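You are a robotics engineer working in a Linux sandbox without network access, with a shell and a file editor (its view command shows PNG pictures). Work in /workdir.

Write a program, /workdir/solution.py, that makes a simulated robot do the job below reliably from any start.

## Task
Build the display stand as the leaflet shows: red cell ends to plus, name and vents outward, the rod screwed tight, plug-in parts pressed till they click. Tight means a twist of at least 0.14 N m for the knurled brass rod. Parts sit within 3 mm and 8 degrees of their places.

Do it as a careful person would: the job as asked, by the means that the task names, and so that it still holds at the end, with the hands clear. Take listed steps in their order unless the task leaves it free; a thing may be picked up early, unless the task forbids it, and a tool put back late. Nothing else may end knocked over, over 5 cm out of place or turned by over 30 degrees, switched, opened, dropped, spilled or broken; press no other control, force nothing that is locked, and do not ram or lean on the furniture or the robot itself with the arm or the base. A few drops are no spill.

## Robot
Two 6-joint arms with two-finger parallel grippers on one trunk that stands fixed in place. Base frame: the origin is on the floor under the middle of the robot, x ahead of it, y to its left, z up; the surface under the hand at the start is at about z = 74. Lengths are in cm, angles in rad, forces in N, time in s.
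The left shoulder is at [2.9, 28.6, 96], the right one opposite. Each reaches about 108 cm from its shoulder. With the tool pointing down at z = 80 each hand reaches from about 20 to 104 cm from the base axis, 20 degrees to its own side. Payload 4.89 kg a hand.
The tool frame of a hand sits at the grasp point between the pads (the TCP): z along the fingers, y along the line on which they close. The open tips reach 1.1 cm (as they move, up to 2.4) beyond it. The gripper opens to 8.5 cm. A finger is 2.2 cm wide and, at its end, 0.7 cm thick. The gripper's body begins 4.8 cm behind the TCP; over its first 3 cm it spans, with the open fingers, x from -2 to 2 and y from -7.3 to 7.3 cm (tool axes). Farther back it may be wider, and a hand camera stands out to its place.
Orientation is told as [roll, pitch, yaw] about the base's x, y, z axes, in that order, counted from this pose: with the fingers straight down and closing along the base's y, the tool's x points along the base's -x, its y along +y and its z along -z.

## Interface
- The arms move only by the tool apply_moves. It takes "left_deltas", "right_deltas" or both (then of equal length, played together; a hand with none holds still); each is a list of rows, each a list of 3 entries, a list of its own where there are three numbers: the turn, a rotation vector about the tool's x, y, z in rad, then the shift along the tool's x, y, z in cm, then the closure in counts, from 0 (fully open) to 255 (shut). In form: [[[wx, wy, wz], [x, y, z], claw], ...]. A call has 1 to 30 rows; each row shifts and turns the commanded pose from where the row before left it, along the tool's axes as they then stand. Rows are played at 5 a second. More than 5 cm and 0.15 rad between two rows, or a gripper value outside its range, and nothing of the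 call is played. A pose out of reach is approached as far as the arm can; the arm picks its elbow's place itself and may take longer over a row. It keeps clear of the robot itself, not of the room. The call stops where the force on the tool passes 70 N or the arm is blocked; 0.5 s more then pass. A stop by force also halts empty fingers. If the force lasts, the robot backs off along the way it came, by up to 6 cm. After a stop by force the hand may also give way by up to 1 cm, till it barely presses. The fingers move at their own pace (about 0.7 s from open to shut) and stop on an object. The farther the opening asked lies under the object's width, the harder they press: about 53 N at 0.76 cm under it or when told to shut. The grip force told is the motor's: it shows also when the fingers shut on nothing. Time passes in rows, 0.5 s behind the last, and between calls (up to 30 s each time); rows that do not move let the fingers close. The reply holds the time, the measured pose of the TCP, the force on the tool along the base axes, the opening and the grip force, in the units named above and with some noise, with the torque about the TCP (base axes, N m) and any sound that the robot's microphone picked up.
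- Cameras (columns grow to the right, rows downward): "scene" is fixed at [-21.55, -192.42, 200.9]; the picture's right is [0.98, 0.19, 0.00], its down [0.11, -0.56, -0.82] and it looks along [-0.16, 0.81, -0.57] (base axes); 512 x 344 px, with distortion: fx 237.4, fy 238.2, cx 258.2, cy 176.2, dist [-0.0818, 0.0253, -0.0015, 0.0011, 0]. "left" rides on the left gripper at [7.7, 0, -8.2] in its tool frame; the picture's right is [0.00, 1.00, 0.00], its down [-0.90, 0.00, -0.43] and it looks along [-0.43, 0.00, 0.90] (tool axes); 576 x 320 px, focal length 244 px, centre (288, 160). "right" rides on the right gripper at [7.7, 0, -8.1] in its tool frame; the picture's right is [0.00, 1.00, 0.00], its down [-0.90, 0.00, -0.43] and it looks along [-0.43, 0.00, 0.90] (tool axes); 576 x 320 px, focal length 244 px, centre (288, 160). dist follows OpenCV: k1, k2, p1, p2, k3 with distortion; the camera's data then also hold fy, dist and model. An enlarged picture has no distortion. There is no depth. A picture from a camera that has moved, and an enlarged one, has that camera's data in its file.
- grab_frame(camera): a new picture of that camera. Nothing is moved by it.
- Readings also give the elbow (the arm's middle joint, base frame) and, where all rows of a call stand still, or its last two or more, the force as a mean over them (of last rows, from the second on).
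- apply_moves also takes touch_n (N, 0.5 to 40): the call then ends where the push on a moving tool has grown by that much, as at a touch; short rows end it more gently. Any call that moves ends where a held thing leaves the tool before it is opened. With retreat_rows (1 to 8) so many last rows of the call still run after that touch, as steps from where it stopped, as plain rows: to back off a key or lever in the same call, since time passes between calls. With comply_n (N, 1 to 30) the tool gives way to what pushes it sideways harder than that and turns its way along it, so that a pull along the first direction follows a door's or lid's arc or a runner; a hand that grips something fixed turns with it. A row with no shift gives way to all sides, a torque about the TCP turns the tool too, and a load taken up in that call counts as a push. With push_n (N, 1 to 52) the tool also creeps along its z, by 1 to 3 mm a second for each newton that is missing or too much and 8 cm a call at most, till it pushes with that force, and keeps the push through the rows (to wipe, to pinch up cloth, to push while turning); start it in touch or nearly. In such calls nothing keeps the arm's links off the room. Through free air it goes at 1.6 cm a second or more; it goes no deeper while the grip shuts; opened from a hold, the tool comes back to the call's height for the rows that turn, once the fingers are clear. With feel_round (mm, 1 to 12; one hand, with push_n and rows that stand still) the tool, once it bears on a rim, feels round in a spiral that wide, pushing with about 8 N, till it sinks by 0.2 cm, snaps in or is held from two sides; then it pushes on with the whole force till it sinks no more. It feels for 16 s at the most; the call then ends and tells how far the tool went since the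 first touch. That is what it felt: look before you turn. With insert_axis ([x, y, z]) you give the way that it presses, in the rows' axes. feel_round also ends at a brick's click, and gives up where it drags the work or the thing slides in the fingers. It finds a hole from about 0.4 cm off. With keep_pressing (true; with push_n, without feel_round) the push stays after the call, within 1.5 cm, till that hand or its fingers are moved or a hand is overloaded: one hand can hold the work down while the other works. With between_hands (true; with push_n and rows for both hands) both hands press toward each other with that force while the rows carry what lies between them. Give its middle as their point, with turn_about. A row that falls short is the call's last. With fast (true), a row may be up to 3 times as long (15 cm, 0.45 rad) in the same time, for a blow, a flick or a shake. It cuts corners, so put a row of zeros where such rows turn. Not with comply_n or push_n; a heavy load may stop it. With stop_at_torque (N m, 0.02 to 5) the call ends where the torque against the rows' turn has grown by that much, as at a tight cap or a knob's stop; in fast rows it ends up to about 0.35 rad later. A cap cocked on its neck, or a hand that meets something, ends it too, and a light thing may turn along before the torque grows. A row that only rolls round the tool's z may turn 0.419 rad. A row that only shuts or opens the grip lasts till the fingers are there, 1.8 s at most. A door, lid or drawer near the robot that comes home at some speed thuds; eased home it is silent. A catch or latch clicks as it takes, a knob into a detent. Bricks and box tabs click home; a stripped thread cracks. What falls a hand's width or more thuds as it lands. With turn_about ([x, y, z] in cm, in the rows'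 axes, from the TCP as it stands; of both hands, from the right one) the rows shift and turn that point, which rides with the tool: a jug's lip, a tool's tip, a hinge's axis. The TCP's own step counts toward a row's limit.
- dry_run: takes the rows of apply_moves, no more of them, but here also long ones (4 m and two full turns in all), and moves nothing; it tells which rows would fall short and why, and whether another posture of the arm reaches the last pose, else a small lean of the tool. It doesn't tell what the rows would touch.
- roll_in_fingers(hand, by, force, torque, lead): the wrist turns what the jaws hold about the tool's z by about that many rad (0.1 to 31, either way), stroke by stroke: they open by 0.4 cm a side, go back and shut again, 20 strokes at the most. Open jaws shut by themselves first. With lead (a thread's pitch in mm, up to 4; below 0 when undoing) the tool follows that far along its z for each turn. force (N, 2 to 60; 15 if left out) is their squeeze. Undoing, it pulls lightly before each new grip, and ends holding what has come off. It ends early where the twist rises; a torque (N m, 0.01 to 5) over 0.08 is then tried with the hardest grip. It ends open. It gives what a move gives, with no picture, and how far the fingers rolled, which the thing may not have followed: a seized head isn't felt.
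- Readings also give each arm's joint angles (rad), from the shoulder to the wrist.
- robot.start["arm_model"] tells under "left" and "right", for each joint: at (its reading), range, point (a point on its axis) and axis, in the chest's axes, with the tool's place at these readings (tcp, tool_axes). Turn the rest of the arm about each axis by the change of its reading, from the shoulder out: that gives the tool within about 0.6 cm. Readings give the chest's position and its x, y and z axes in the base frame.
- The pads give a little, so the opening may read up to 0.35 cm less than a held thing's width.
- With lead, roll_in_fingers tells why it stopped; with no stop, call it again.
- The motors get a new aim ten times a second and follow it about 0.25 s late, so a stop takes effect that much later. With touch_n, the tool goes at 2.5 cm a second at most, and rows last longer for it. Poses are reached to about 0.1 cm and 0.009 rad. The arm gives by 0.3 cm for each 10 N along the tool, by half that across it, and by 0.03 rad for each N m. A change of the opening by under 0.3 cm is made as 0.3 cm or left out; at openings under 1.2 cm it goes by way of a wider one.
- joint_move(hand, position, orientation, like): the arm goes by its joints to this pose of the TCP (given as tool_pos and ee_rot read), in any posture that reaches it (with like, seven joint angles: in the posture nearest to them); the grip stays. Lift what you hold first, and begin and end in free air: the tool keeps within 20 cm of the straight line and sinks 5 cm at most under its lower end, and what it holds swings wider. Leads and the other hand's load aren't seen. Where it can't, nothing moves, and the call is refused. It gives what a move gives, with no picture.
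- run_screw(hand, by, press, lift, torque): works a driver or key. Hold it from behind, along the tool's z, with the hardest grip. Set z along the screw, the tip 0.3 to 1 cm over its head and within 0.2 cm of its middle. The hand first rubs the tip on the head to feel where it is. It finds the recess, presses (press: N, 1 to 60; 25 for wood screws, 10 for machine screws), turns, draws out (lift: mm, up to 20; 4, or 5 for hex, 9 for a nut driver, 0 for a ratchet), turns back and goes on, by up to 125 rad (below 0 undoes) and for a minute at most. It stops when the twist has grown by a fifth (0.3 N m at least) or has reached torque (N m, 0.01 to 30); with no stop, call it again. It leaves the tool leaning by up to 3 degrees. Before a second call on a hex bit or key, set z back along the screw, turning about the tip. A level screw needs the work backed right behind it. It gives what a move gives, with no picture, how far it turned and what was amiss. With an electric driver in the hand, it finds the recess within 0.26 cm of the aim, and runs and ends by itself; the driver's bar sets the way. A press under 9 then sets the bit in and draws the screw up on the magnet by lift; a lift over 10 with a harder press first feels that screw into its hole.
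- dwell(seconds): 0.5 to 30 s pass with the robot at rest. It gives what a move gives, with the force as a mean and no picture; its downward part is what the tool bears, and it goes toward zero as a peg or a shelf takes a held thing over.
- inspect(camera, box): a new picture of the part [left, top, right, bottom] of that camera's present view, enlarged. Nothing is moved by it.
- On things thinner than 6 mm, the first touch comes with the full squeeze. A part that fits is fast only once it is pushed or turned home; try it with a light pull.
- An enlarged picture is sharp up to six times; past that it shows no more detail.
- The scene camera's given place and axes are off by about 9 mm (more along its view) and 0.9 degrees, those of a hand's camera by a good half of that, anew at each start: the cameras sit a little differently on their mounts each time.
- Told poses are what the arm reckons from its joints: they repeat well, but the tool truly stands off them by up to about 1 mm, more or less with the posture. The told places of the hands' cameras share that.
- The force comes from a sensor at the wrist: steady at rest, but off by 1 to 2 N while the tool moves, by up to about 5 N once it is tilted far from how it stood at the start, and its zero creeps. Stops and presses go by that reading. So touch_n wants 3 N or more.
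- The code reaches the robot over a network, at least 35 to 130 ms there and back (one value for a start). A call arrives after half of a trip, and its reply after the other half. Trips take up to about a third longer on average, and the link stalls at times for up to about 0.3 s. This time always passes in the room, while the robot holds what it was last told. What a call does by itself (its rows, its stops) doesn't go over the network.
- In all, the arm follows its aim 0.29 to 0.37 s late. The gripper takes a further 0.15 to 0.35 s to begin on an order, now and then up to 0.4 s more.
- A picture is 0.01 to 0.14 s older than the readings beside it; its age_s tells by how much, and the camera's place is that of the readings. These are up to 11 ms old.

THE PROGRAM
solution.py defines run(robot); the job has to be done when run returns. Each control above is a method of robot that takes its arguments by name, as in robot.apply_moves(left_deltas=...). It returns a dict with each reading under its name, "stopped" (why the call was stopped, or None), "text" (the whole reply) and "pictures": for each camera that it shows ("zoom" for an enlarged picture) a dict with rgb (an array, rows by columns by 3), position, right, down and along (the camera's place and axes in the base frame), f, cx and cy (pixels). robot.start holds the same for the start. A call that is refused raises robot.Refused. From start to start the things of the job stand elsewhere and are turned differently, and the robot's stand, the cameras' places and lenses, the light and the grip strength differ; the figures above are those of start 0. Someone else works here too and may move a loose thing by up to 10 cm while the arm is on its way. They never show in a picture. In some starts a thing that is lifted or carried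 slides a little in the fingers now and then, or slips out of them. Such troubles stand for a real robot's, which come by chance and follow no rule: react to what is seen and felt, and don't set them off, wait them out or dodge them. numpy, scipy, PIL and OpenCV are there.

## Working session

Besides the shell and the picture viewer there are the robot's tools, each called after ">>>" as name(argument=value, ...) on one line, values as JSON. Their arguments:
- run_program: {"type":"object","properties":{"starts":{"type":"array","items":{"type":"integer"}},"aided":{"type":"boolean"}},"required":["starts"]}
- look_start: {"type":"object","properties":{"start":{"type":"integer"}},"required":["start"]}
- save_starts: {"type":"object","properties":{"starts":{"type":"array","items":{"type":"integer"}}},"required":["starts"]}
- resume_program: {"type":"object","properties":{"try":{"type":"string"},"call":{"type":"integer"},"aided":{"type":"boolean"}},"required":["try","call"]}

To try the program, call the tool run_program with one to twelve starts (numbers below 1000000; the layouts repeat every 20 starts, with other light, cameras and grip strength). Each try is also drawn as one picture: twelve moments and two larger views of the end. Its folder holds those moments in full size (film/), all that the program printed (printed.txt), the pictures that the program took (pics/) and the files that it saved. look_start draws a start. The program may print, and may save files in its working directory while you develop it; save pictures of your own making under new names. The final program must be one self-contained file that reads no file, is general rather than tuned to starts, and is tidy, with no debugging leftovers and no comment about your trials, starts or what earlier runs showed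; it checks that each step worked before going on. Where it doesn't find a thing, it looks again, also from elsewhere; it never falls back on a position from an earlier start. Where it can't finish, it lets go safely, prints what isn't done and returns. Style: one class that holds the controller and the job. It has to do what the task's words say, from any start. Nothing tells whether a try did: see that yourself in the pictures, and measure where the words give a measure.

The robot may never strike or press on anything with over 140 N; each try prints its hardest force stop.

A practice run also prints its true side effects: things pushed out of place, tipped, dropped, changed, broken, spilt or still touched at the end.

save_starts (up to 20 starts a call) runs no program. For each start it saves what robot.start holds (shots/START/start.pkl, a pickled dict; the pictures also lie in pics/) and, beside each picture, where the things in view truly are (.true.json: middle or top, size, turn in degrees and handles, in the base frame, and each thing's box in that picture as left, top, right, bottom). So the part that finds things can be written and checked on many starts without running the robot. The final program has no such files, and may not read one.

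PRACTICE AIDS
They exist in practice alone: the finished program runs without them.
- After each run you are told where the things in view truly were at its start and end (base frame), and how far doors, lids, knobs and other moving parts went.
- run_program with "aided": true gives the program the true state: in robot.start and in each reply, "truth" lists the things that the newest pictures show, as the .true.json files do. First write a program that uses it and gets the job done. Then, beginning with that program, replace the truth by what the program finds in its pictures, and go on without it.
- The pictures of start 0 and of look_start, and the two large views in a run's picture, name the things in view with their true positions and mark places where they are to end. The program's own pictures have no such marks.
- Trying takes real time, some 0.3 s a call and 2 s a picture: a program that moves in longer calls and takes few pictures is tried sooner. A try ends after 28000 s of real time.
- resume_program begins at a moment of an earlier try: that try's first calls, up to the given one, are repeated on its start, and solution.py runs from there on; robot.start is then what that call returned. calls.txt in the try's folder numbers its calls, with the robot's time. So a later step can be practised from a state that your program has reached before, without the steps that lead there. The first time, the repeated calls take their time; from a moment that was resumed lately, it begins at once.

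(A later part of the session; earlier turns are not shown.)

```bash
cd /workdir/dev; cat geo.py models.py
```

```text
from functools import lru_cache
from itertools import product, takewhile, zip_longest
from types import SimpleNamespace as Record

import cv2
import numpy as np
from scipy.linalg import block_diag
from scipy.spatial import cKDTree
from scipy.spatial.transform import Rotation

X, Y, Z = np.eye(3)
COMPASS = np.array([(np.sqrt(1 - z * z) * np.cos(2.39996 * i), np.sqrt(1 - z * z) * np.sin(2.39996 * i), z)
                    for i, z in enumerate(np.linspace(-0.997, 0.997, 300))])

# How the materials look in a picture that is balanced on the board: some typical RGB values of each.
SWATCHES = {
    "board": [(62, 77, 104), (44, 55, 76)],
    "table": [(168, 140, 102), (135, 110, 80)],
    "wood": [(255, 222, 160), (250, 235, 178), (151, 127, 89)],
    "brown": [(94, 69, 50), (62, 47, 35), (80, 66, 55)],
    "black": [(51, 49, 45), (18, 19, 22)],
    "brass": [(151, 112, 46), (197, 155, 75), (215, 190, 110), (250, 245, 195), (93, 62, 20)],
    "grey": [(155, 152, 143), (78, 75, 70)],
    "steel": [(158, 150, 133), (118, 107, 90), (247, 244, 236)],
    "white": [(244, 233, 204), (164, 160, 150)],
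    "green": [(38, 95, 64), (73, 117, 89), (45, 89, 52), (22, 70, 44)],
    "red": [(195, 55, 45), (186, 36, 23), (197, 77, 68)],
    "orange": [(241, 129, 58), (255, 125, 40), (130, 65, 35)],
    "cloth": [(59, 88, 124), (62, 89, 107), (40, 61, 79)],
}
COLOURS = list(SWATCHES)


def frame(shift=(0, 0, 0), turn=(0, 0, 0)):
    """A 4 x 4 pose from a shift and a rotation vector or matrix."""
    pose = np.eye(4)
    turn = np.asarray(turn, float)
    pose[:3, :3] = turn if turn.ndim == 2 else cv2.Rodrigues(turn)[0]
    pose[:3, 3] = shift
    return pose


def inverse(pose):
    return frame(-pose[:3, :3].T @ pose[:3, 3], pose[:3, :3].T)


def carry(pose, points):
    return np.asarray(points) @ pose[:3, :3].T + pose[:3, 3]


def raised(pose, by):
    return frame(by * Z) @ pose


def backed(tool, by):
    return tool @ frame(-by * Z)


def unit(vectors):
    return vectors / np.maximum(np.linalg.norm(vectors, axis=-1, keepdims=True), 1e-12)


def rotvec(matrix):
    return Rotation.from_matrix(matrix[:3, :3]).as_rotvec()


def angle(axis, start, end):
    """The turn about an axis that takes one direction towards another."""
    return np.arctan2(axis @ np.cross(start, end), start @ end - (start @ axis) * (end @ axis))


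def turned(axis, by):
    return cv2.Rodrigues(np.asarray(axis, float) * by)[0]


def bearing(azimuth, slant):
    return np.array([np.sin(slant) * np.cos(azimuth), np.sin(slant) * np.sin(azimuth), np.cos(slant)])


def prism(outline, low, high, colour, pose=np.eye(4), taper=1.0):
    """A convex solid: an anticlockwise outline drawn from z = low to high, its top scaled by taper."""
    outline = np.asarray(outline, float)
    count, middle = len(outline), outline.mean(0)
    foot = np.c_[outline, np.full(count, low)]
    top = np.c_[middle + (outline - middle) * taper, np.full(count, high + 1e-4)]
    sides = unit(np.cross(np.roll(foot, -1, 0) - foot, top - foot))
    normals = np.r_[sides, [-Z, Z]] @ pose[:3, :3].T
    corners = carry(pose, np.r_[foot, top])
    offsets = (normals * corners[np.r_[:count, 0, count]]).sum(1)
    edges = [(count + i, count + (i + 1) % count, i, count + 1) for i in range(count)]
    if high > low:
        edges += [(i, (i + 1) % count, i, count) for i in range(count)]
        edges += [(i, count + i, i, (i - 1) % count) for i in range(count)]
    return Record(corners=corners, normals=normals, offsets=offsets, edges=edges, colour=colour, flat=high == low)


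def box(xs, ys, zs, colour, pose=np.eye(4)):
    (x0, x1), (y0, y1) = sorted(xs), sorted(ys)
    return prism([(x0, y0), (x1, y0), (x1, y1), (x0, y1)], *sorted(zs), colour, pose)


def drum(radius, low, high, colour, pose=np.eye(4), taper=1.0, sides=32):
    angles = np.arange(sides) * 2 * np.pi / sides
    return prism(1.003 * radius * np.c_[np.cos(angles), np.sin(angles)], low, high, colour, pose, taper)


def gap(solid, points):
    """How far the points lie outside a solid (never overstated); negative within."""
    return (points @ solid.normals.T - solid.offsets).max(1)


def skin(solid, spacing):
    """Samples of a solid's faces: rows of place, normal and area."""
    count = len(solid.corners) // 2
    foot, top = solid.corners[:count], solid.corners[count:]
    rows = []
    for i in range(0 if solid.flat else count):
        j = (i + 1) % count
        sizes = np.linalg.norm([foot[j] - foot[i], top[i] - foot[i]], axis=1)
        u, v = [grid.reshape(-1, 1) for grid in np.meshgrid(*[spread(size, spacing) for size in sizes])]
        points = (1 - v) * (foot[i] + u * (foot[j] - foot[i])) + v * (top[i] + u * (top[j] - top[i]))
        rows.append(np.c_[points, np.tile(np.r_[solid.normals[i], sizes.prod() / len(points)], (len(points), 1))])
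    for cap, normal in [(top, solid.normals[-1]), (foot, solid.normals[-2])][:1 if solid.flat else 2]:
        axes = unit(np.array([cap[1] - cap[0], np.cross(normal, cap[1] - cap[0])]))
        flat = (cap - cap[0]) @ axes.T
        low, sizes = flat.min(0), np.ptp(flat, axis=0)
        grid = np.stack(np.meshgrid(*[spread(size, min(spacing, size / 3)) for size in sizes]), -1).reshape(-1, 2)
        points = cap[0] + (low + grid * sizes) @ axes
        points = points[gap(solid, points) < 1e-3]
        rows.append(np.c_[points, np.tile(np.r_[normal, sizes.prod() / len(grid)], (len(points), 1))])
    return np.concatenate(rows)


def rims(solid, spacing):
    """Samples of a solid's edges: rows of place, tangent, the normals on both sides, and whether it is sharp."""
    rows = []
    for a, b, *faces in solid.edges:
        a, b = solid.corners[a], solid.corners[b]
        one, other = solid.normals[[-1, -1] if solid.flat else faces]
        points = a + spread(np.linalg.norm(b - a), spacing)[:, None] * (b - a)
        rows.append(np.c_[points, np.tile(np.r_[unit(b - a), one, other, solid.flat or one @ other < 0.9], (len(points), 1))])
    return np.concatenate(rows)


def spread(length, spacing):
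    count = max(1, round(length / spacing))
    return (np.arange(count) + 0.5) / count


def shape(solids, spacing):
    """A body made of solids, with samples of the faces and edges that lie open."""
    faces, edges, colours = [], [], []
    for solid in solids:
        face, edge = skin(solid, 2 * spacing), rims(solid, spacing)
        for other in solids:
            if other is not solid:
                face = face if solid.flat else face[gap(other, face[:, :3]) > 0.004]
                if other.colour == solid.colour and not other.flat:
                    edge = edge[gap(other, edge[:, :3]) > 0.004]
        faces.append(face)
        edges.append(edge)
        colours += [COLOURS.index(solid.colour)] * len(face)
    faces, edges = np.concatenate(faces), np.concatenate(edges)
    corners = np.concatenate([solid.corners for solid in solids])
    middle = (corners.min(0) + corners.max(0)) / 2
    odds = np.minimum(1, faces[:, 6] / faces[:, 6].sum() * 500)
    some = np.flatnonzero(np.diff(np.floor(np.cumsum(np.r_[0, odds]))))
    places, outward = faces[some, :3], faces[some, 3:6]
    shown = [np.maximum(0, outward @ way) * ~hidden(solids, places, middle + 40 * way) for way in COMPASS]
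    return Record(solids=solids, corners=corners, middle=middle, radius=np.linalg.norm(corners - middle, axis=1).max(),
                  skin=places, outward=outward, shown=shown * (faces[:, 6] / odds)[some], colours=np.array(colours)[some],
                  points=edges[:, :3], tangents=edges[:, 3:6], normals=(edges[:, 6:9], edges[:, 9:12]),
                  sharp=edges[:, 12] > 0, cloud=thinned(np.r_[corners, edges[:, :3], faces[:, :3]], 0.3))


def thinned(points, spacing):
    """The first point in each cell of a grid."""
    return points[np.unique(np.floor(points / spacing), axis=0, return_index=True)[1]]


def hidden(solids, points, eye, grow=-0.01):
    """Which points the solids hide from the eye."""
    result = np.zeros(len(points), bool)
    rays = eye - points
    for solid in solids:
        if solid.flat:
            continue
        middle = solid.corners.mean(0)
        reach = np.linalg.norm(solid.corners - middle, axis=1).max() + 2 * abs(grow)
        near = np.flatnonzero(np.linalg.norm(np.cross(unit(rays), middle - points), axis=1) < reach)
        room = solid.offsets + grow - points[near] @ solid.normals.T
        rate = rays[near] @ solid.normals.T
        rate[np.abs(rate) < 1e-9] = 1e-9
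        enter = np.where(rate < 0, room / rate, 0).max(1, initial=0)
        leave = np.where(rate > 0, room / rate, 1).min(1, initial=1)
        result[near[enter < leave]] = True
    return result


def project(view, points):
    local = carry(inverse(view.pose), points)
    return view.centre + view.focal * local[:, :2] / np.maximum(local[:, 2:], 0.1)


def outline(body, pose, view, screens=()):
    """The samples of a body's edges that the view shows: their places and tangents in the body's frame."""
    eye = carry(inverse(pose), view.pose[:3, 3])
    rays = unit(eye - body.points)
    one, other = [(rays * normals).sum(1) > 0 for normals in body.normals]
    pixels = project(view, carry(pose, body.points))
    height, width = view.image.shape[:2]
    keep = np.where(body.sharp, one | other, one ^ other)
    keep &= (pixels > 4).all(1) & (pixels < [width - 5, height - 5]).all(1)
    keep &= np.abs((rays * body.tangents).sum(1)) < 0.97
    index = np.flatnonzero(keep)
    index = index[~hidden(body.solids, body.points[index], eye)]
    for solids, place in screens:
        local = inverse(place)
        index = index[~hidden(solids, carry(local @ pose, body.points[index]), carry(local, view.pose[:3, 3]), 0.06)]
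    return index


def seek_edges(view, points, tangents, reach):
    """For each edge sample: the nearest clear edge in the picture along its normal, the normal and a weight."""
    pixels = project(view, points)
    along = unit(project(view, points + 0.01 * tangents) - pixels)
    normals = along[:, ::-1] * [1, -1]
    steps = np.arange(-reach - 2, reach + 3)
    strip = 0
    for side in (-2, 0, 2):
        grid = ((pixels + side * along - 0.5)[:, None] + steps[:, None] * normals[:, None]).astype(np.float32)
        strip = strip + cv2.remap(view.image, grid[..., 0], grid[..., 1], cv2.INTER_LINEAR, borderMode=cv2.BORDER_REPLICATE)
    slope = np.linalg.norm(strip[:, 2:] - strip[:, :-2], axis=2) / 6
    left, middle, right = slope[:, :-2], slope[:, 1:-1], slope[:, 2:]
    merit = ((middle >= left) & (middle > right)) * np.sqrt(middle) * np.exp(-0.7 * (steps[2:-2] / reach) ** 2)
    row, best = np.arange(len(points)), merit.argmax(1)
    left, middle, right = left[row, best], middle[row, best], right[row, best]
    shift = best - reach + np.clip(0.5 * (left - right) / np.minimum(left - 2 * middle + right, -1e-6), -0.5, 0.5)
    weights = (merit[row, best] > 0) * np.clip((middle - view.grain) / (4 * view.grain), 0, 1)
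    return pixels + shift[:, None] * normals, normals, weights


def tone(rgb):
    """Brightness, redness and blueness of colours, on a scale where exposure and colour cast are offsets."""
    return np.log(np.asarray(rgb, np.float32) + 6) @ np.float32([[1 / 3, 1, 0], [1 / 3, -1, -1], [1 / 3, 0, 1]])


def colour_odds():
    """For each material and each cell of tone space: from -1, surely not that material, to 1, surely not the ground."""
    cells = np.moveaxis(np.indices(TONE_CELLS), 0, -1).reshape(-1, 3) * TONE_STEP + TONE_LOW
    density = []
    for name, swatches in SWATCHES.items():
        tones = tone(swatches)
        widths = np.array([0.2, 0.025, 0.03]) + np.abs(tones * [0, 0.08, 0.08]) + np.clip(4 - tones[:, :1], 0, 2) * 0.04
        density.append(np.mean([np.exp(-0.5 * (((cells - middle) / width) ** 2).sum(1)) / width.prod()
                                for middle, width in zip(tones, widths)], 0) + 0.05)
    density = np.array(density)
    ground = 0.4 * density[:2].sum(0) + 0.02 * density[2:].sum(0)
    return np.float32((density - ground) / (density + ground))


TONE_LOW, TONE_STEP, TONE_CELLS = np.array([2.0, -1.4, -1.6]), np.array([0.1, 0.03, 0.03]), (42, 115, 85)


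def silhouette(view, solids, pose):
    """The pixels that solids cover."""
    mask = np.zeros(view.image.shape[:2], np.uint8)
    for solid in solids:
        local = carry(inverse(view.pose) @ pose, solid.corners)
        if local[:, 2].min() > 0.2:
            pixels = view.centre + view.focal * local[:, :2] / local[:, 2:]
            cv2.fillConvexPoly(mask, cv2.convexHull(np.int32(pixels)), 1)
    return mask


def brightness(view, points):
    pixels = np.clip(project(view, points).astype(int), 0, np.subtract(view.image.shape[1::-1], 1))
    return np.median(tone(view.image[pixels[:, 1], pixels[:, 0]])[:, 0])


def evidence(body, poses, view):
    """For each pose: how much of the body's projected area has its colours in the view, and how much is in view."""
    local = np.float32(inverse(view.pose) @ poses)
    eyes = -np.einsum("nij,ni->nj", local[:, :3, :3], local[:, :3, 3]) - body.middle
    shown = body.shown[(eyes @ COMPASS.T).argmax(1)]
    points = np.float32(body.skin) @ local[:, :3, :3].transpose(0, 2, 1) + local[:, None, :3, 3]
    pixels = points[..., :2] * (view.focal / np.maximum(points[..., 2:], 0.1)) + view.centre
    column, row = [np.clip(pixels[..., i] + 1, 0, view.tones.shape[1 - i] - 1).astype(int) for i in (0, 1)]
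    cells = view.tones[row, column]
    shown = shown * (cells >= 0) * np.clip(0.3 + 1.5 * poses[:, 2, :3] @ body.outward.T, 0.3, 1)
    return (shown * ODDS[body.colours, cells]).sum(1), shown.sum(1)


ODDS = colour_odds()




# The kit, in cm. The stand's frame lies under the middle of its floor, with the front at -x and the cells at +y.
# A part's frame lies under its middle as it stands when seated; a cell's lies in its middle, red end to -y.
# A long panel bears its name or its vents on the face at -x.
BOARD = ((-13.5, 18.5), (-40.0, 40.0))
BOARD_THICK = 0.9
TABLE = 74.0
OPEN = 8.53
HANDS = ("left", "right")
OTHER = {"left": "right", "right": "left"}
SIDE = {"left": 1, "right": -1}
LEAST_BEND = 0.3
NEAREST = 33.0
FARTHEST_ACROSS = 32.0
APPROACH = 4.5
LIFT = 4.0
HOVER = 3.5
GIVE = 0.03
TWIST = 0.22
# Headings and pitches of a hand from which to take pictures, the plainest first.
ATTITUDES = sorted(product((0, -0.8, 0.8, -1.6, 1.6, -2.4, 2.4), (0, -0.3, 0.35, -0.6, 0.7)), key=lambda pair: abs(pair[0]) + abs(pair[1]))
# Calibration views: the hand's heading and pitch, and the camera's bearing and slant from the stand.
GAUGING = [(0, 0.3, np.pi, 0.1), (0, 0, np.pi - 1, 0.6), (-1.3, -0.1, np.pi - 1.3, 0.5), (0, -0.35, np.pi, 0.75),
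           (1.3, 0, np.pi + 1.3, 0.45), (0, 0, np.pi + 1, 0.6)]
# The bearings and slants from which a loose part is looked at.
SIDES = [(np.pi - 1.1, 0.45), (np.pi, 0.8), (np.pi + 1.1, 0.45), (np.pi + 2.2, 0.6), (np.pi - 2.2, 0.6), (np.pi, 0.1), (0, 0.4)]
LENS_PLAY = np.array([0.5, 0.5, 0.5, 0.015, 0.015, 0.015, 0.01])
DOWN = np.diag([-1.0, 1.0, -1.0])
PARKED = {"left": frame((42, 48, 108), DOWN), "right": frame((42, -48, 108), DOWN)}
MIDAIR = np.array([48.0, 0.0, 93.0])
UNDER = frame(turn=np.pi * X)
ALONG = frame(turn=np.pi / 2 * X)
LEAFLET = prism([(21, -0.9), (41, -0.9), (33.5, 26)], -23, 23, "white", ALONG)
LABEL = box((-13.5, -11), (26, 39), (0, 0), "wood")
RACK = {"name panel": frame((5, 25.5, 0)), "vent panel": frame((10, 25.5, 0), np.pi * Z),
        "left panel": frame((15, 31, 0)), "right panel": frame((15, 19.5, 0))}
KINDS = {"weight": "weight", "front cell": "cell", "back cell": "cell", "dimmer": "dimmer", "relay": "relay",
         "name panel": "long panel", "vent panel": "long panel", "left panel": "end panel", "right panel": "end panel",
         "lid": "lid", "flange": "flange", "rod": "rod", "knob": "knob", "head": "head"}
# The colours by which each kind is spotted, with the size of such a patch; the least mistakable kinds come first.
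SIGNS = {"lid": ("brown", 3.0), "relay": ("orange", 0.8), "cell": ("green", 0.8), "head": ("red", 1.0),
         "dimmer": ("green", 0.5), "flange": ("brass", 1.8), "rod": ("brass", 0.7),
         "weight": ("grey", 2.2), "knob": ("white", 1.4), "long panel": ("wood", 3.0), "end panel": ("wood", 3.0)}
# The directions that may point up when a part lies loose.
RESTS = {"lid": [Z], "relay": [Z, X, Y], "cell": [Z], "head": [Z, X, -Z], "flange": [Z, X], "rod": [Z, (1, 0, -0.1)], "weight": [Z, X],
         "dimmer": [Z, (1, 0, -0.33), (-1, 0, -0.33), (0, -1, -0.22), (0, 1, -0.7)], "knob": [Z, X],
         "long panel": [Z, X], "end panel": [Z, X]}
ROUND = ("weight", "flange", "rod", "knob", "head")
SPINS = [frame(turn=step * np.pi / 12 * Z) for step in range(24)]
FLIPS = [*SPINS[::12], frame((0, 0, 4.4), np.pi * X), frame((0, 0, 4.4), np.pi * Y)]
SYMMETRIES = {"weight": SPINS + [frame((0, 0, 1.61), np.pi * X) @ spin for spin in SPINS], "dimmer": SPINS[:1],
              "cell": [frame(turn=step * np.pi / 24 * Y) for step in range(48)], "relay": SPINS[::12], "long panel": SPINS[:1],
              "end panel": FLIPS, "lid": SPINS[:1], "flange": SPINS, "rod": SPINS, "knob": SPINS, "head": SPINS}
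# Ways to hold a part: the line on which the fingers close, the width there, a point between the pads, how far the
# tips may reach past it (the best first), and the most that the hand may lean if it is to seat the part so.
HOLDS = {
    "weight": [(X, 3.98, (0, 0, 0.8), (0.3, 0.1, -0.1), 0.7)],
    "cell": [(X, 1.42, (0, 0, 0), (0.5, 0.35, 0.2), 0.3), *[(X, 1.42, (0, y, 0), (0.5, 0.25), -1) for y in (-2, 2)],
             (Y, 4.8, (0.65, 0, 0), (0.4, 0.1), -1)],
    "dimmer": [(X, 1.92, (0, 1.3, 1.3), (0.6, 0.3), 0.3), (Y, 1.78, (0, 1.3, 1.65), (0.8, 0.55, 0.3), 0.3),
               *[(turned(Z, by) @ Y, 0.88, (0, 1.3, z), (0.33,), -1) for by in (0, -0.28, 0.28, np.pi / 2) for z in (3.7, 4.0, 4.25)]],
    "relay": [(X, 1.5, (0, 0, 0.8), (0.45, 0.2, 0.0), 0.45), (Y, 1.9, (0, 0, 0.8), (0.45, 0.2, 0.0, -0.15, -0.3), 0.45)],
    "long panel": [*[(X, 0.6, (0, y, 3.4), (1.0, 0.6), 0.45 if abs(y) < 4 else -1) for y in (-3.3, 3.3, -6.8, 6.8)],
                   *[(Z, 4.4, (0, y, 2.2), (0.6, 0.15), -1) for y in (-4, 4, -7.5, 7.5)]],
    "end panel": [*[(X, 0.6, (0, y, 3.5), (0.6, 0.3), 0.45) for y in (0, -1.5, 1.5)],
                  *[(Z, 4.4, (0, y, 2.2), (0.6, 0.15), -1) for y in (-3.2, 3.2)]],
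    "lid": [(axis, 4.74, (0, 0, 1.2), (0.45, 0.25, 0.05, -0.1), 0.45) for axis in (X, Y)],
    "flange": [(X, 3.4, (0, 0, 0.5), (0.33, 0.15, 0.0), 0.3)],
    "rod": [(X, 1.02, (0, 0, 7.4), (2.0, 1.5), 0.01), *[(X, 1.02, (0, 0, z), (0.35, 0.2, 0.05), -1) for z in (3.5, 4.5)]],
    "knob": [(X, 2.34, (0, 0, 0.8), (0.5, 0.3, 0.1, -0.15), 0.3)],
    "head": [(X, 2.4, (0, 0, 0.85), (0.55, 0.3, 0.1, -0.15), 0.45)],
}
# Where each part belongs: what carries it, its pose there, and how far above that it first meets something.
SEATS = {
    "weight": ("stand", frame((0, 0, 1)), 8.05),
    "front cell": ("stand", frame((-1.9, 5.5, 2.1)), 1.1),
    "back cell": ("stand", frame((1.9, 5.5, 2.1)), 1.1),
    "dimmer": ("stand", frame((0, -6, 1.4)), 0.7),
    "relay": ("dimmer", frame((0, -1.5, 0.4)), 0.55),
    "name panel": ("stand", frame((-4.8, 0, 1)), 4.4),
    "vent panel": ("stand", frame((4.8, 0, 1), np.pi * Z), 4.4),
    "left panel": ("stand", frame((0, 9.6, 1), np.pi / 2 * Z), 4.4),
    "right panel": ("stand", frame((0, -9.6, 1), np.pi / 2 * Z), 4.4),
    "lid": ("stand", frame((0, 0, 5.4)), 3.65),
    "flange": ("stand", frame((0, 0, 7.2)), 1.85),
    "rod": ("stand", frame((0, 0, 8.3)), 0.75),
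    "knob": ("dimmer", frame((0, 1.3, 4.6)), 0.8),
    "head": ("rod", frame((0, 0, 9.0)), 0.75),
}
PLUG_INS = ("cell", "dimmer", "relay", "knob", "head")
PANELS = ("long panel", "end panel")
LOOKALIKES = {"relay": Rotation.create_group("O").as_matrix(), "lid": [np.pi * Z], "knob": [np.pi * X], "flange": [np.pi * X]}


@lru_cache(None)
def stand_shape():
    solids = [box((-5.7, 5.7), (-10.5, 10.5), (0, 1), "brown"), box((-5.7, -5.2), (-2, 2), (1, 1), "wood"),
              box((-0.6, 0.6), (2.7, 3.9), (1, 1), "red"), box((-1.5, 1.5), (-8.6, -3.4), (1, 1.4), "black"),
              box((-0.6, 0.6), (-4.97, -4.42), (1.4, 2.05), "brass"), drum(0.39, 1, 8.75, "brass"),
              drum(0.35, 8.75, 9.03, "brass", taper=0.75)]
    post = [((4.4, 5.7), (9.2, 10.5)), ((5.145, 5.7), (8.7, 9.2)), ((3.9, 4.455), (8.7, 9.2)),
            ((3.9, 4.4), (9.945, 10.5)), ((3.9, 4.4), (9.2, 9.255))]
    for side in (-1, 1):
        solids += [box(side * np.array(xs), end * np.array(ys), (1, 5.4), "brown") for xs, ys in post for end in (-1, 1)]
        holder = frame((1.9 * side, 5.5, 0))
        solids.append(box((-1.1, 1.1), (-2.9, 2.9), (1, 1.4), "black", holder))
        for end in (-1, 1):
            solids.append(box((-0.49, 0.49), (2.57 * end, 2.87 * end), (1.4, 2.5), "black", holder))
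            solids += [box((0.78 * clip, 1.05 * clip), (1.6 * end, 2.2 * end), (1.4, 2.15), "black", holder) for clip in (-1, 1)]
    return shape(solids, 0.25)


@lru_cache(None)
def fixtures():
    """The pegs of the cells' cradle and the feet of the panels' rack, on the board."""
    pegs = [box((x - 0.3, x + 0.3), (y - 0.3, y + 0.3), (0, 0.6), "wood") for x in (-3.95, -6.05, -8.45, -10.55) for y in (22.1, 25.9)]
    return pegs + [box((0.36 * side, 0.96 * side), (2.2 * end, 3.4 * end), (0, 0.95), "wood", place)
                   for place in RACK.values() for side in (-1, 1) for end in (-1, 1)]


@lru_cache(None)
def board_cloud():
    """Points on the fixtures, on the board's rim and on the room that the leaflet takes behind it."""
    samples = [skin(solid, 0.3) for solid in fixtures()] + [skin(LEAFLET, 1.5), rims(box(*BOARD, (0, 0), "board"), 0.4)]
    return np.concatenate([rows[:, :3] for rows in samples])


@lru_cache(None)
def part_shapes():
    def hole(radius, height, y=0.0):
        return drum(radius, height, height, "black", frame((0, y, 0)))

    def bore(radius):
        return drum(radius, 0, 0, "black", UNDER)

    def panel(length):
        return shape([box((-0.3, 0.3), (-length / 2, length / 2), (0, 4.4), "wood")], 0.2)

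    boss = [(2.37, -1.8), (2.37, 1.8), (1.8, 2.37), (-1.8, 2.37), (-2.37, 1.8), (-2.37, -1.8), (-1.8, -2.37), (1.8, -2.37)]
    shaft = frame((0, 1.3, 0))
    return {
        "weight": shape([drum(1.99, 0, 1.5, "grey"), drum(1.99, 1.5, 1.61, "grey", taper=0.955), hole(0.45, 1.61), bore(0.45)], 0.15),
        "cell": shape([drum(0.705, -2.42, 1.04, "green", ALONG), drum(0.71, 1.04, 2.38, "red", ALONG)], 0.12),
        "dimmer": shape([box((-1.98, 1.98), (-2.8, 2.8), (0, 0.165), "green"), box((-0.96, 0.96), (0.41, 2.19), (0.165, 2.05), "steel"),
                         drum(0.62, 2.05, 2.3, "brass", shaft), drum(0.44, 2.3, 4.58, "steel", shaft),
                         drum(0.29, 4.58, 5.37, "steel", shaft), box((-0.76, 0.76), (-2.5, -0.5), (0.165, 0.4), "black"),
                         box((-0.19, 0.19), (-2.0, -1.0), (0.4, 0.92), "brass"),
                         box((-0.62, 0.62), (-1.63, -0.97), (0, 0), "black", UNDER)], 0.12),
        "relay": shape([box((-0.75, 0.75), (-0.95, 0.95), (0, 1.59), "orange"),
                        box((-0.23, 0.23), (-0.53, 0.53), (0, 0), "orange", UNDER)], 0.08),
        "long panel": panel(18.2),
        "end panel": panel(8.7),
        "lid": shape([box((-5.7, 5.7), (-10.5, 10.5), (0, 0.6), "wood"), prism(boss, 0.6, 1.8, "brown"),
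                      hole(0.46, 1.8), hole(0.53, 0.6, -4.7)], 0.25),
        "flange": shape([drum(1.7, 0, 0.92, "brass"), hole(0.45, 1.12), bore(0.45)], 0.12),
        "rod": shape([drum(1.28, 0, 1.55, "brass"), drum(0.51, 1.55, 9.0, "brass"), drum(0.29, 9.0, 9.73, "brass"), bore(0.42)], 0.15),
        "knob": shape([drum(1.17, 0, 1.6, "white"), bore(0.34)], 0.1),
        "head": shape([drum(1.2, 0, 1.67, "black"), drum(0.9, 1.67, 1.8, "red")], 0.1),
    }


def finger_reach(width):
    """How far the finger tips stand beyond the TCP at an opening."""
    return np.sqrt(5.715 ** 2 - (width / 2 - 0.6) ** 2) - 3.265


@lru_cache(None)
def gripper(width):
    """The hand's solids in the tool frame: the pads first, then their backs, the links, the body and the camera."""
    half, tip = width / 2, finger_reach(width)
    profile = frame(turn=np.c_[Y, Z, X])
    link = np.array([(half + 0.1, tip - 3.75), (0.3, -8.2), (6.4 + 0.1 * half, -8.2), (6.4 + 0.15 * half, -6.3),
                     (half + 3.2, tip - 4.9), (half + 1.5, tip - 3.75)], np.float32)
    solids = [box((-1.1, 1.1), (side * half, side * (half + 0.67)), (tip - 3.75, tip), "black") for side in (-1, 1)]
    solids += [box((-0.8, 0.8), (side * half, side * (half + 1.35)), (tip - 3.75, tip - 0.6), "black") for side in (-1, 1)]
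    solids += [prism(cv2.convexHull(link * np.float32([side, 1]))[:, 0], -2.0, 2.0, "black", profile) for side in (-1, 1)]
    return solids + [box((-2, 2), (-3, 3), (-10, -4.7), "black"), drum(4.2, -22, -9.6, "black", sides=10),
                     box((-5.9, -3), (-2, 2), (-12.6, -8.1), "black"), box((6.4, 10.3), (-2.2, 2.2), (-12.2, -8.1), "black"),
                     box((3, 7), (-1, 1), (-13, -10.3), "black")]


@lru_cache(None)
def gripper_cloud(width):
    return thinned(np.concatenate([rows[:, :3] for solid in gripper(width) for rows in (rims(solid, 0.4), skin(solid, 0.7))]), 0.4)


@lru_cache(None)
def grasps(kind):
    """Every pose of the tool in a part's frame from which it can be held, the plainest first."""
    found, leans = [], np.radians(np.r_[-180:-70:10, -70:71:5, 80:180:10])
    sides = (1,) if any(np.allclose(turn, SPINS[12]) for turn in SYMMETRIES[kind]) else (1, -1)
    for order, (axis, width, point, bites, most) in enumerate(HOLDS[kind]):
        for (rank, bite), lean, side in product(enumerate(bites), leans, sides):
            along = turned(axis, lean) @ (X if axis is Z else -Z)
            ahead = np.cross(side * axis, along)
            end_unseen = point[1] * ahead[1] < -2
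            found.append(Record(pose=frame(point + (bite - finger_reach(width)) * along, np.c_[ahead, side * axis, along]),
                                width=width, suits={"rest": True, "seat": abs(lean) <= most, "offer": axis is Z},
                                cost=0.04 * order + 0.12 * rank + 0.5 * abs(np.sin(lean)) + 0.3 * end_unseen))
    return sorted(found, key=lambda grasp: grasp.cost)


@lru_cache(None)
def askew_ups(kind):
    """Directions all round that may point up when a part lies askew, leaving out those that look like another."""
    turns, ups = np.array(FLIPS if kind in PANELS else SYMMETRIES[kind])[:, :3, :3], []
    for up in COMPASS[::-1]:
        if all((turns @ up @ other).max() < np.cos(0.3 if kind in PANELS else 0.55) for other in ups):
            ups.append(up)
    return ups
```

```bash
cd /workdir/dev; cat ctrl.py
```

```text
class StandBuilder:
    """Controller and job: finds the kit's parts with the hand cameras and assembles the display stand."""

    def __init__(self, robot):
        self.robot, self.reply = robot, robot.start
        self.aim = {hand: self.tool(hand) for hand in HANDS}
        self.claw = {hand: 0 for hand in HANDS}
        self.arms = {hand: self.arm_geometry(hand) for hand in HANDS}
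        self.lens = {hand: np.zeros(7) for hand in HANDS}
        self.cast = {hand: np.zeros(3) for hand in HANDS}
        self.shapes = {"stand": stand_shape(), **part_shapes()}
        self.chance = np.random.default_rng(0)
        self.board = self.stand = frame((300, 0, TABLE + BOARD_THICK))
        self.boards = {}
        self.hand = "right"
        self.loads = {hand: None for hand in HANDS}
        self.clicked = False
        self.cloth = np.zeros((0, 3))
        self.parts = {name: Record(name=name, kind=kind, body=self.shapes[kind], pose=None, seated=False, fast=False,
                                   presses=0, misses=[]) for name, kind in KINDS.items()}
        self.heights = None
        self.shots = robot.start["pictures"]
        self.mount = {hand: inverse(self.aim[hand]) @ self.told_camera(self.shots[hand]) for hand in HANDS}

    # ---- Arms

    def tool(self, hand):
        turn = Rotation.from_euler("xyz", self.reply[hand + "_ee_rot"]).as_matrix()
        return frame(self.reply[hand + "_tool_pos"], turn @ DOWN)

    @property
    def held(self):
        """What the working hand holds: the part, its pose in the tool frame and its width; or None."""
        return self.loads[self.hand]

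    def width(self, hand):
        return self.reply[hand + "_width"]

    def arm_geometry(self, hand):
        model = self.robot.start["arm_model"][hand]
        chest = frame(self.reply["chest position"], np.transpose(self.reply["chest axes"]))
        return Record(at=np.array(model["at"]), limits=np.array(model["range"]), points=carry(chest, model["point"]),
                      axes=unit(np.array(model["axis"]) @ chest[:3, :3].T), tool=self.tool(hand))

    def posture(self, hand, tool):
        """The joint angles and link corners with which an arm reaches a tool pose, or None."""
        arm = self.arms[hand]
        points, axes, pitch_axis = arm.points, arm.axes, arm.axes[1]
        length = (arm.tool[:3, 3] - points[5]) @ arm.tool[:3, 2]
        home, wrist = [pose[:3, 3] - length * pose[:3, 2] - points[0] for pose in (arm.tool, tool)]
        aside = home @ pitch_axis / np.hypot(*wrist[:2])
        if abs(aside) > 0.7:
            return None
        pan = angle(axes[0], pitch_axis, turned(Z, np.arccos(aside)) @ wrist)
        back = turned(axes[0], -pan)
        x, z = back @ tool[:3, 0], back @ tool[:3, 2]
        hinge = np.cross(pitch_axis, z) * np.sign(np.cross(pitch_axis, arm.tool[:3, 2]) @ axes[5])
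        pitch = angle(pitch_axis, axes[5], hinge)
        swing = turned(pitch_axis, pitch)
        second, first = [points[0] + back @ wrist + swing @ (points[i] - points[0] - home) for i in (5, 4)]
        upper, fore, span = [link - pitch_axis * (link @ pitch_axis)
                             for link in (points[3] - points[1], points[4] - points[3], first - points[1])]
        cosine = (span @ span - upper @ upper - fore @ fore) / (2 * np.sqrt((upper @ upper) * (fore @ fore)))
        if abs(cosine) > np.cos(LEAST_BEND):
            return None
        bend = np.arccos(cosine) - angle(pitch_axis, upper, fore)
        lift = angle(pitch_axis, upper + turned(pitch_axis, bend) @ fore, span)
        nod = angle(axes[5], arm.tool[:3, 2], swing.T @ z)
        roll = angle(axes[6], arm.tool[:3, 0], turned(axes[5], -nod) @ swing.T @ x)
        joints = arm.at + [pan, lift, 0, bend, (pitch - lift - bend) * (axes[4] @ pitch_axis), nod, roll]
        middle = arm.limits.mean(1)
        joints = middle + (joints - middle + np.pi) % (2 * np.pi) - np.pi
        margin = np.minimum(joints - arm.limits[:, 0], arm.limits[:, 1] - joints)
        if np.delete(margin, 2).min() < 0.06 or abs(np.sin(joints[5])) < 0.35:
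            return None
        elbow = points[1] + turned(pitch_axis, lift) @ (points[3] - points[1])
        corners = (np.array([elbow, first, second]) - points[0]) @ back
        return Record(joints=joints, corners=np.r_[corners, [wrist]] + points[0])

    def attitude(self, hand, joints):
        """The tool's axes at these joint angles."""
        arm = self.arms[hand]
        turn = np.eye(3)
        for axis, by in zip(arm.axes, joints - arm.at):
            turn = turn @ turned(axis, by)
        return turn @ arm.tool[:3, :3]

    def line(self, hand, start, end, stride=4.0):
        """Tool poses, one a row, along a straight line; the tool turns the way that its joints allow."""
        turn = rotvec(inverse(start) @ end)
        ends = [self.posture(hand, pose) for pose in (start, end)] if np.linalg.norm(turn) > 0.5 else [None]
        count = max(2, int(np.ceil(np.linalg.norm(end[:3, 3] - start[:3, 3]) / stride * 1.2)))
        while True:
            shares = np.arange(1, count + 1) / count
            shares -= 0.2 * np.sin(2 * np.pi * shares) / (2 * np.pi) * (1 + 3 * (count < 5))
            turns = [self.attitude(hand, ends[0].joints + share * (ends[1].joints - ends[0].joints)) if all(ends)
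                     else start[:3, :3] @ turned(turn, share) for share in shares]
            poses = [frame(start[:3, 3] + share * (end[:3, 3] - start[:3, 3]), turn)
                     for share, turn in zip(shares, turns)][:-1] + [end]
            steps = [inverse(a) @ b for a, b in zip([start] + poses, poses)]
            excess = max(max(np.linalg.norm(rotvec(step)) / 0.145, np.linalg.norm(step[:3, 3]) / 4.9) for step in steps)
            if excess < 1:
                return poses
            count = max(count + 1, int(count * excess))

    def play(self, hand, poses, **options):
        """Play tool poses as rows, and keep track of the pose that the arm aims at. True if all of them were played."""
        for first in range(0, len(poses), 30):
            path = [self.aim[hand]] + poses[first:first + 30]
            steps = [inverse(a) @ b for a, b in zip(path, path[1:])]
            rows = [[rotvec(step).tolist(), step[:3, 3].tolist(), self.claw[hand]] for step in steps]
            self.reply = self.robot.apply_moves(**{hand + "_deltas": rows}, **options)
            self.clicked |= "snap" in self.reply["text"]
            short = self.reply["stopped"] or np.linalg.norm((self.tool(hand) - path[-1])[:3, 3]) > 0.5
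            self.aim[hand] = self.tool(hand) if short else path[-1]
            self.mind_load()
            if short:
                return False
        off = inverse(self.aim[hand]) @ self.tool(hand)
        self.aim[hand] = self.aim[hand] @ frame(0.4 * off[:3, 3], 0.4 * rotvec(off))
        return True

    def mind_load(self):
        """Break off what is being done if the held part has left the fingers."""
        held = self.held
        if held and ("left the tool" in str(self.reply["stopped"]) or self.width(self.hand) < held.width - 0.45):
            held.part.pose, self.loads[self.hand] = self.tool(self.hand) @ held.grip, None
            raise InterruptedError(f"the {held.part.name} slipped out of the fingers")

    def move(self, hand, end, stride=4.0, **options):
        return self.play(hand, self.line(hand, self.aim[hand], end, stride) + [end], **options)

    # ---- Pictures

    @staticmethod
    def told_camera(shot):
        left, _, right = np.linalg.svd(np.c_[shot["right"], shot["down"], shot["along"]])
        return frame(shot["position"], left @ right)

    def view(self, hand, shot):
        """A picture with its camera's data, and its colours balanced on the board or the table."""
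        image = cv2.GaussianBlur(shot["rgb"].astype(np.float32), (0, 0), 0.8)
        view = Record(hand=hand, image=image, told=self.told_camera(shot), told_focal=shot["f"], width=self.width(hand),
                      centre=np.array([shot["cx"], shot["cy"]]), grain=1.5)
        view.tool = view.told @ inverse(self.mount[hand])
        self.correct(view, self.lens[hand])
        tones = tone(image)
        some = tones[::4, ::4].reshape(-1, 3)
        for name in ("board", "table"):
            offsets = some - tone(SWATCHES[name][0])
            near = np.abs(offsets[:, 1:] - self.cast[hand][1:]).max(1) < 0.16
            if near.mean() > 0.08:
                self.cast[hand] = np.median(offsets[near], 0)
                break
        cells = np.int32(np.clip((tones - self.cast[hand] - TONE_LOW) / TONE_STEP + 0.5, 0, np.subtract(TONE_CELLS, 1)))
        fingers = cv2.dilate(silhouette(view, self.screens(view)[0][0], view.tool), np.ones((round(view.focal / 25) | 1,) * 2))
        cells = np.where(fingers, -1, np.ravel_multi_index(np.moveaxis(cells, -1, 0), TONE_CELLS))
        view.tones, view.level = np.pad(cells, 1, constant_values=-1), self.cast[hand][0]
        return view

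    @staticmethod
    def correct(view, lens):
        view.pose, view.focal = view.told @ frame(lens[:3], lens[3:6]), view.told_focal * (1 + lens[6])

    def camera(self, hand, tool):
        """What a hand's camera would be at a tool pose."""
        shot = self.shots[hand]
        view = Record(told=tool @ self.mount[hand], told_focal=shot["f"], centre=np.array([shot["cx"], shot["cy"]]),
                      size=np.array(shot["rgb"].shape[1::-1]))
        self.correct(view, self.lens[hand])
        return view

    def enlarged(self, hand, middle, zoom):
        size = self.camera(hand, self.aim[hand]).size
        half = size / 2 / zoom
        middle = np.clip(middle, half, size - half)
        return self.robot.inspect(camera=hand, box=np.r_[middle - half, middle + half].tolist())["pictures"]["zoom"]

    def close_up(self, hand, points, margin=8):
        """An enlarged picture that holds the given points."""
        camera = self.camera(hand, self.tool(hand))
        pixels = np.clip(project(camera, points), 0, camera.size)
        zoom = np.clip((camera.size / (np.ptp(pixels, axis=0) + 2 * margin)).min(), 1.05, 5)
        return self.view(hand, self.enlarged(hand, (pixels.min(0) + pixels.max(0)) / 2, zoom))

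    def panorama(self, hand):
        """The camera's whole view at twice its size, put together from four enlarged pictures."""
        size = self.camera(hand, self.aim[hand]).size
        return self.stitched([self.view(hand, self.enlarged(hand, size * [column, row], 2))
                              for row in (0.25, 0.75) for column in (0.25, 0.75)])

    @staticmethod
    def stitched(tiles):
        def joined(pieces):
            return np.vstack([np.hstack(pieces[:2]), np.hstack(pieces[2:])])

        view = tiles[0]
        view.image = joined([tile.image * np.float32(np.exp(view.level - tile.level)) for tile in tiles])
        view.tones = np.pad(joined([tile.tones[1:-1, 1:-1] for tile in tiles]), 1, constant_values=-1)
        return view
```

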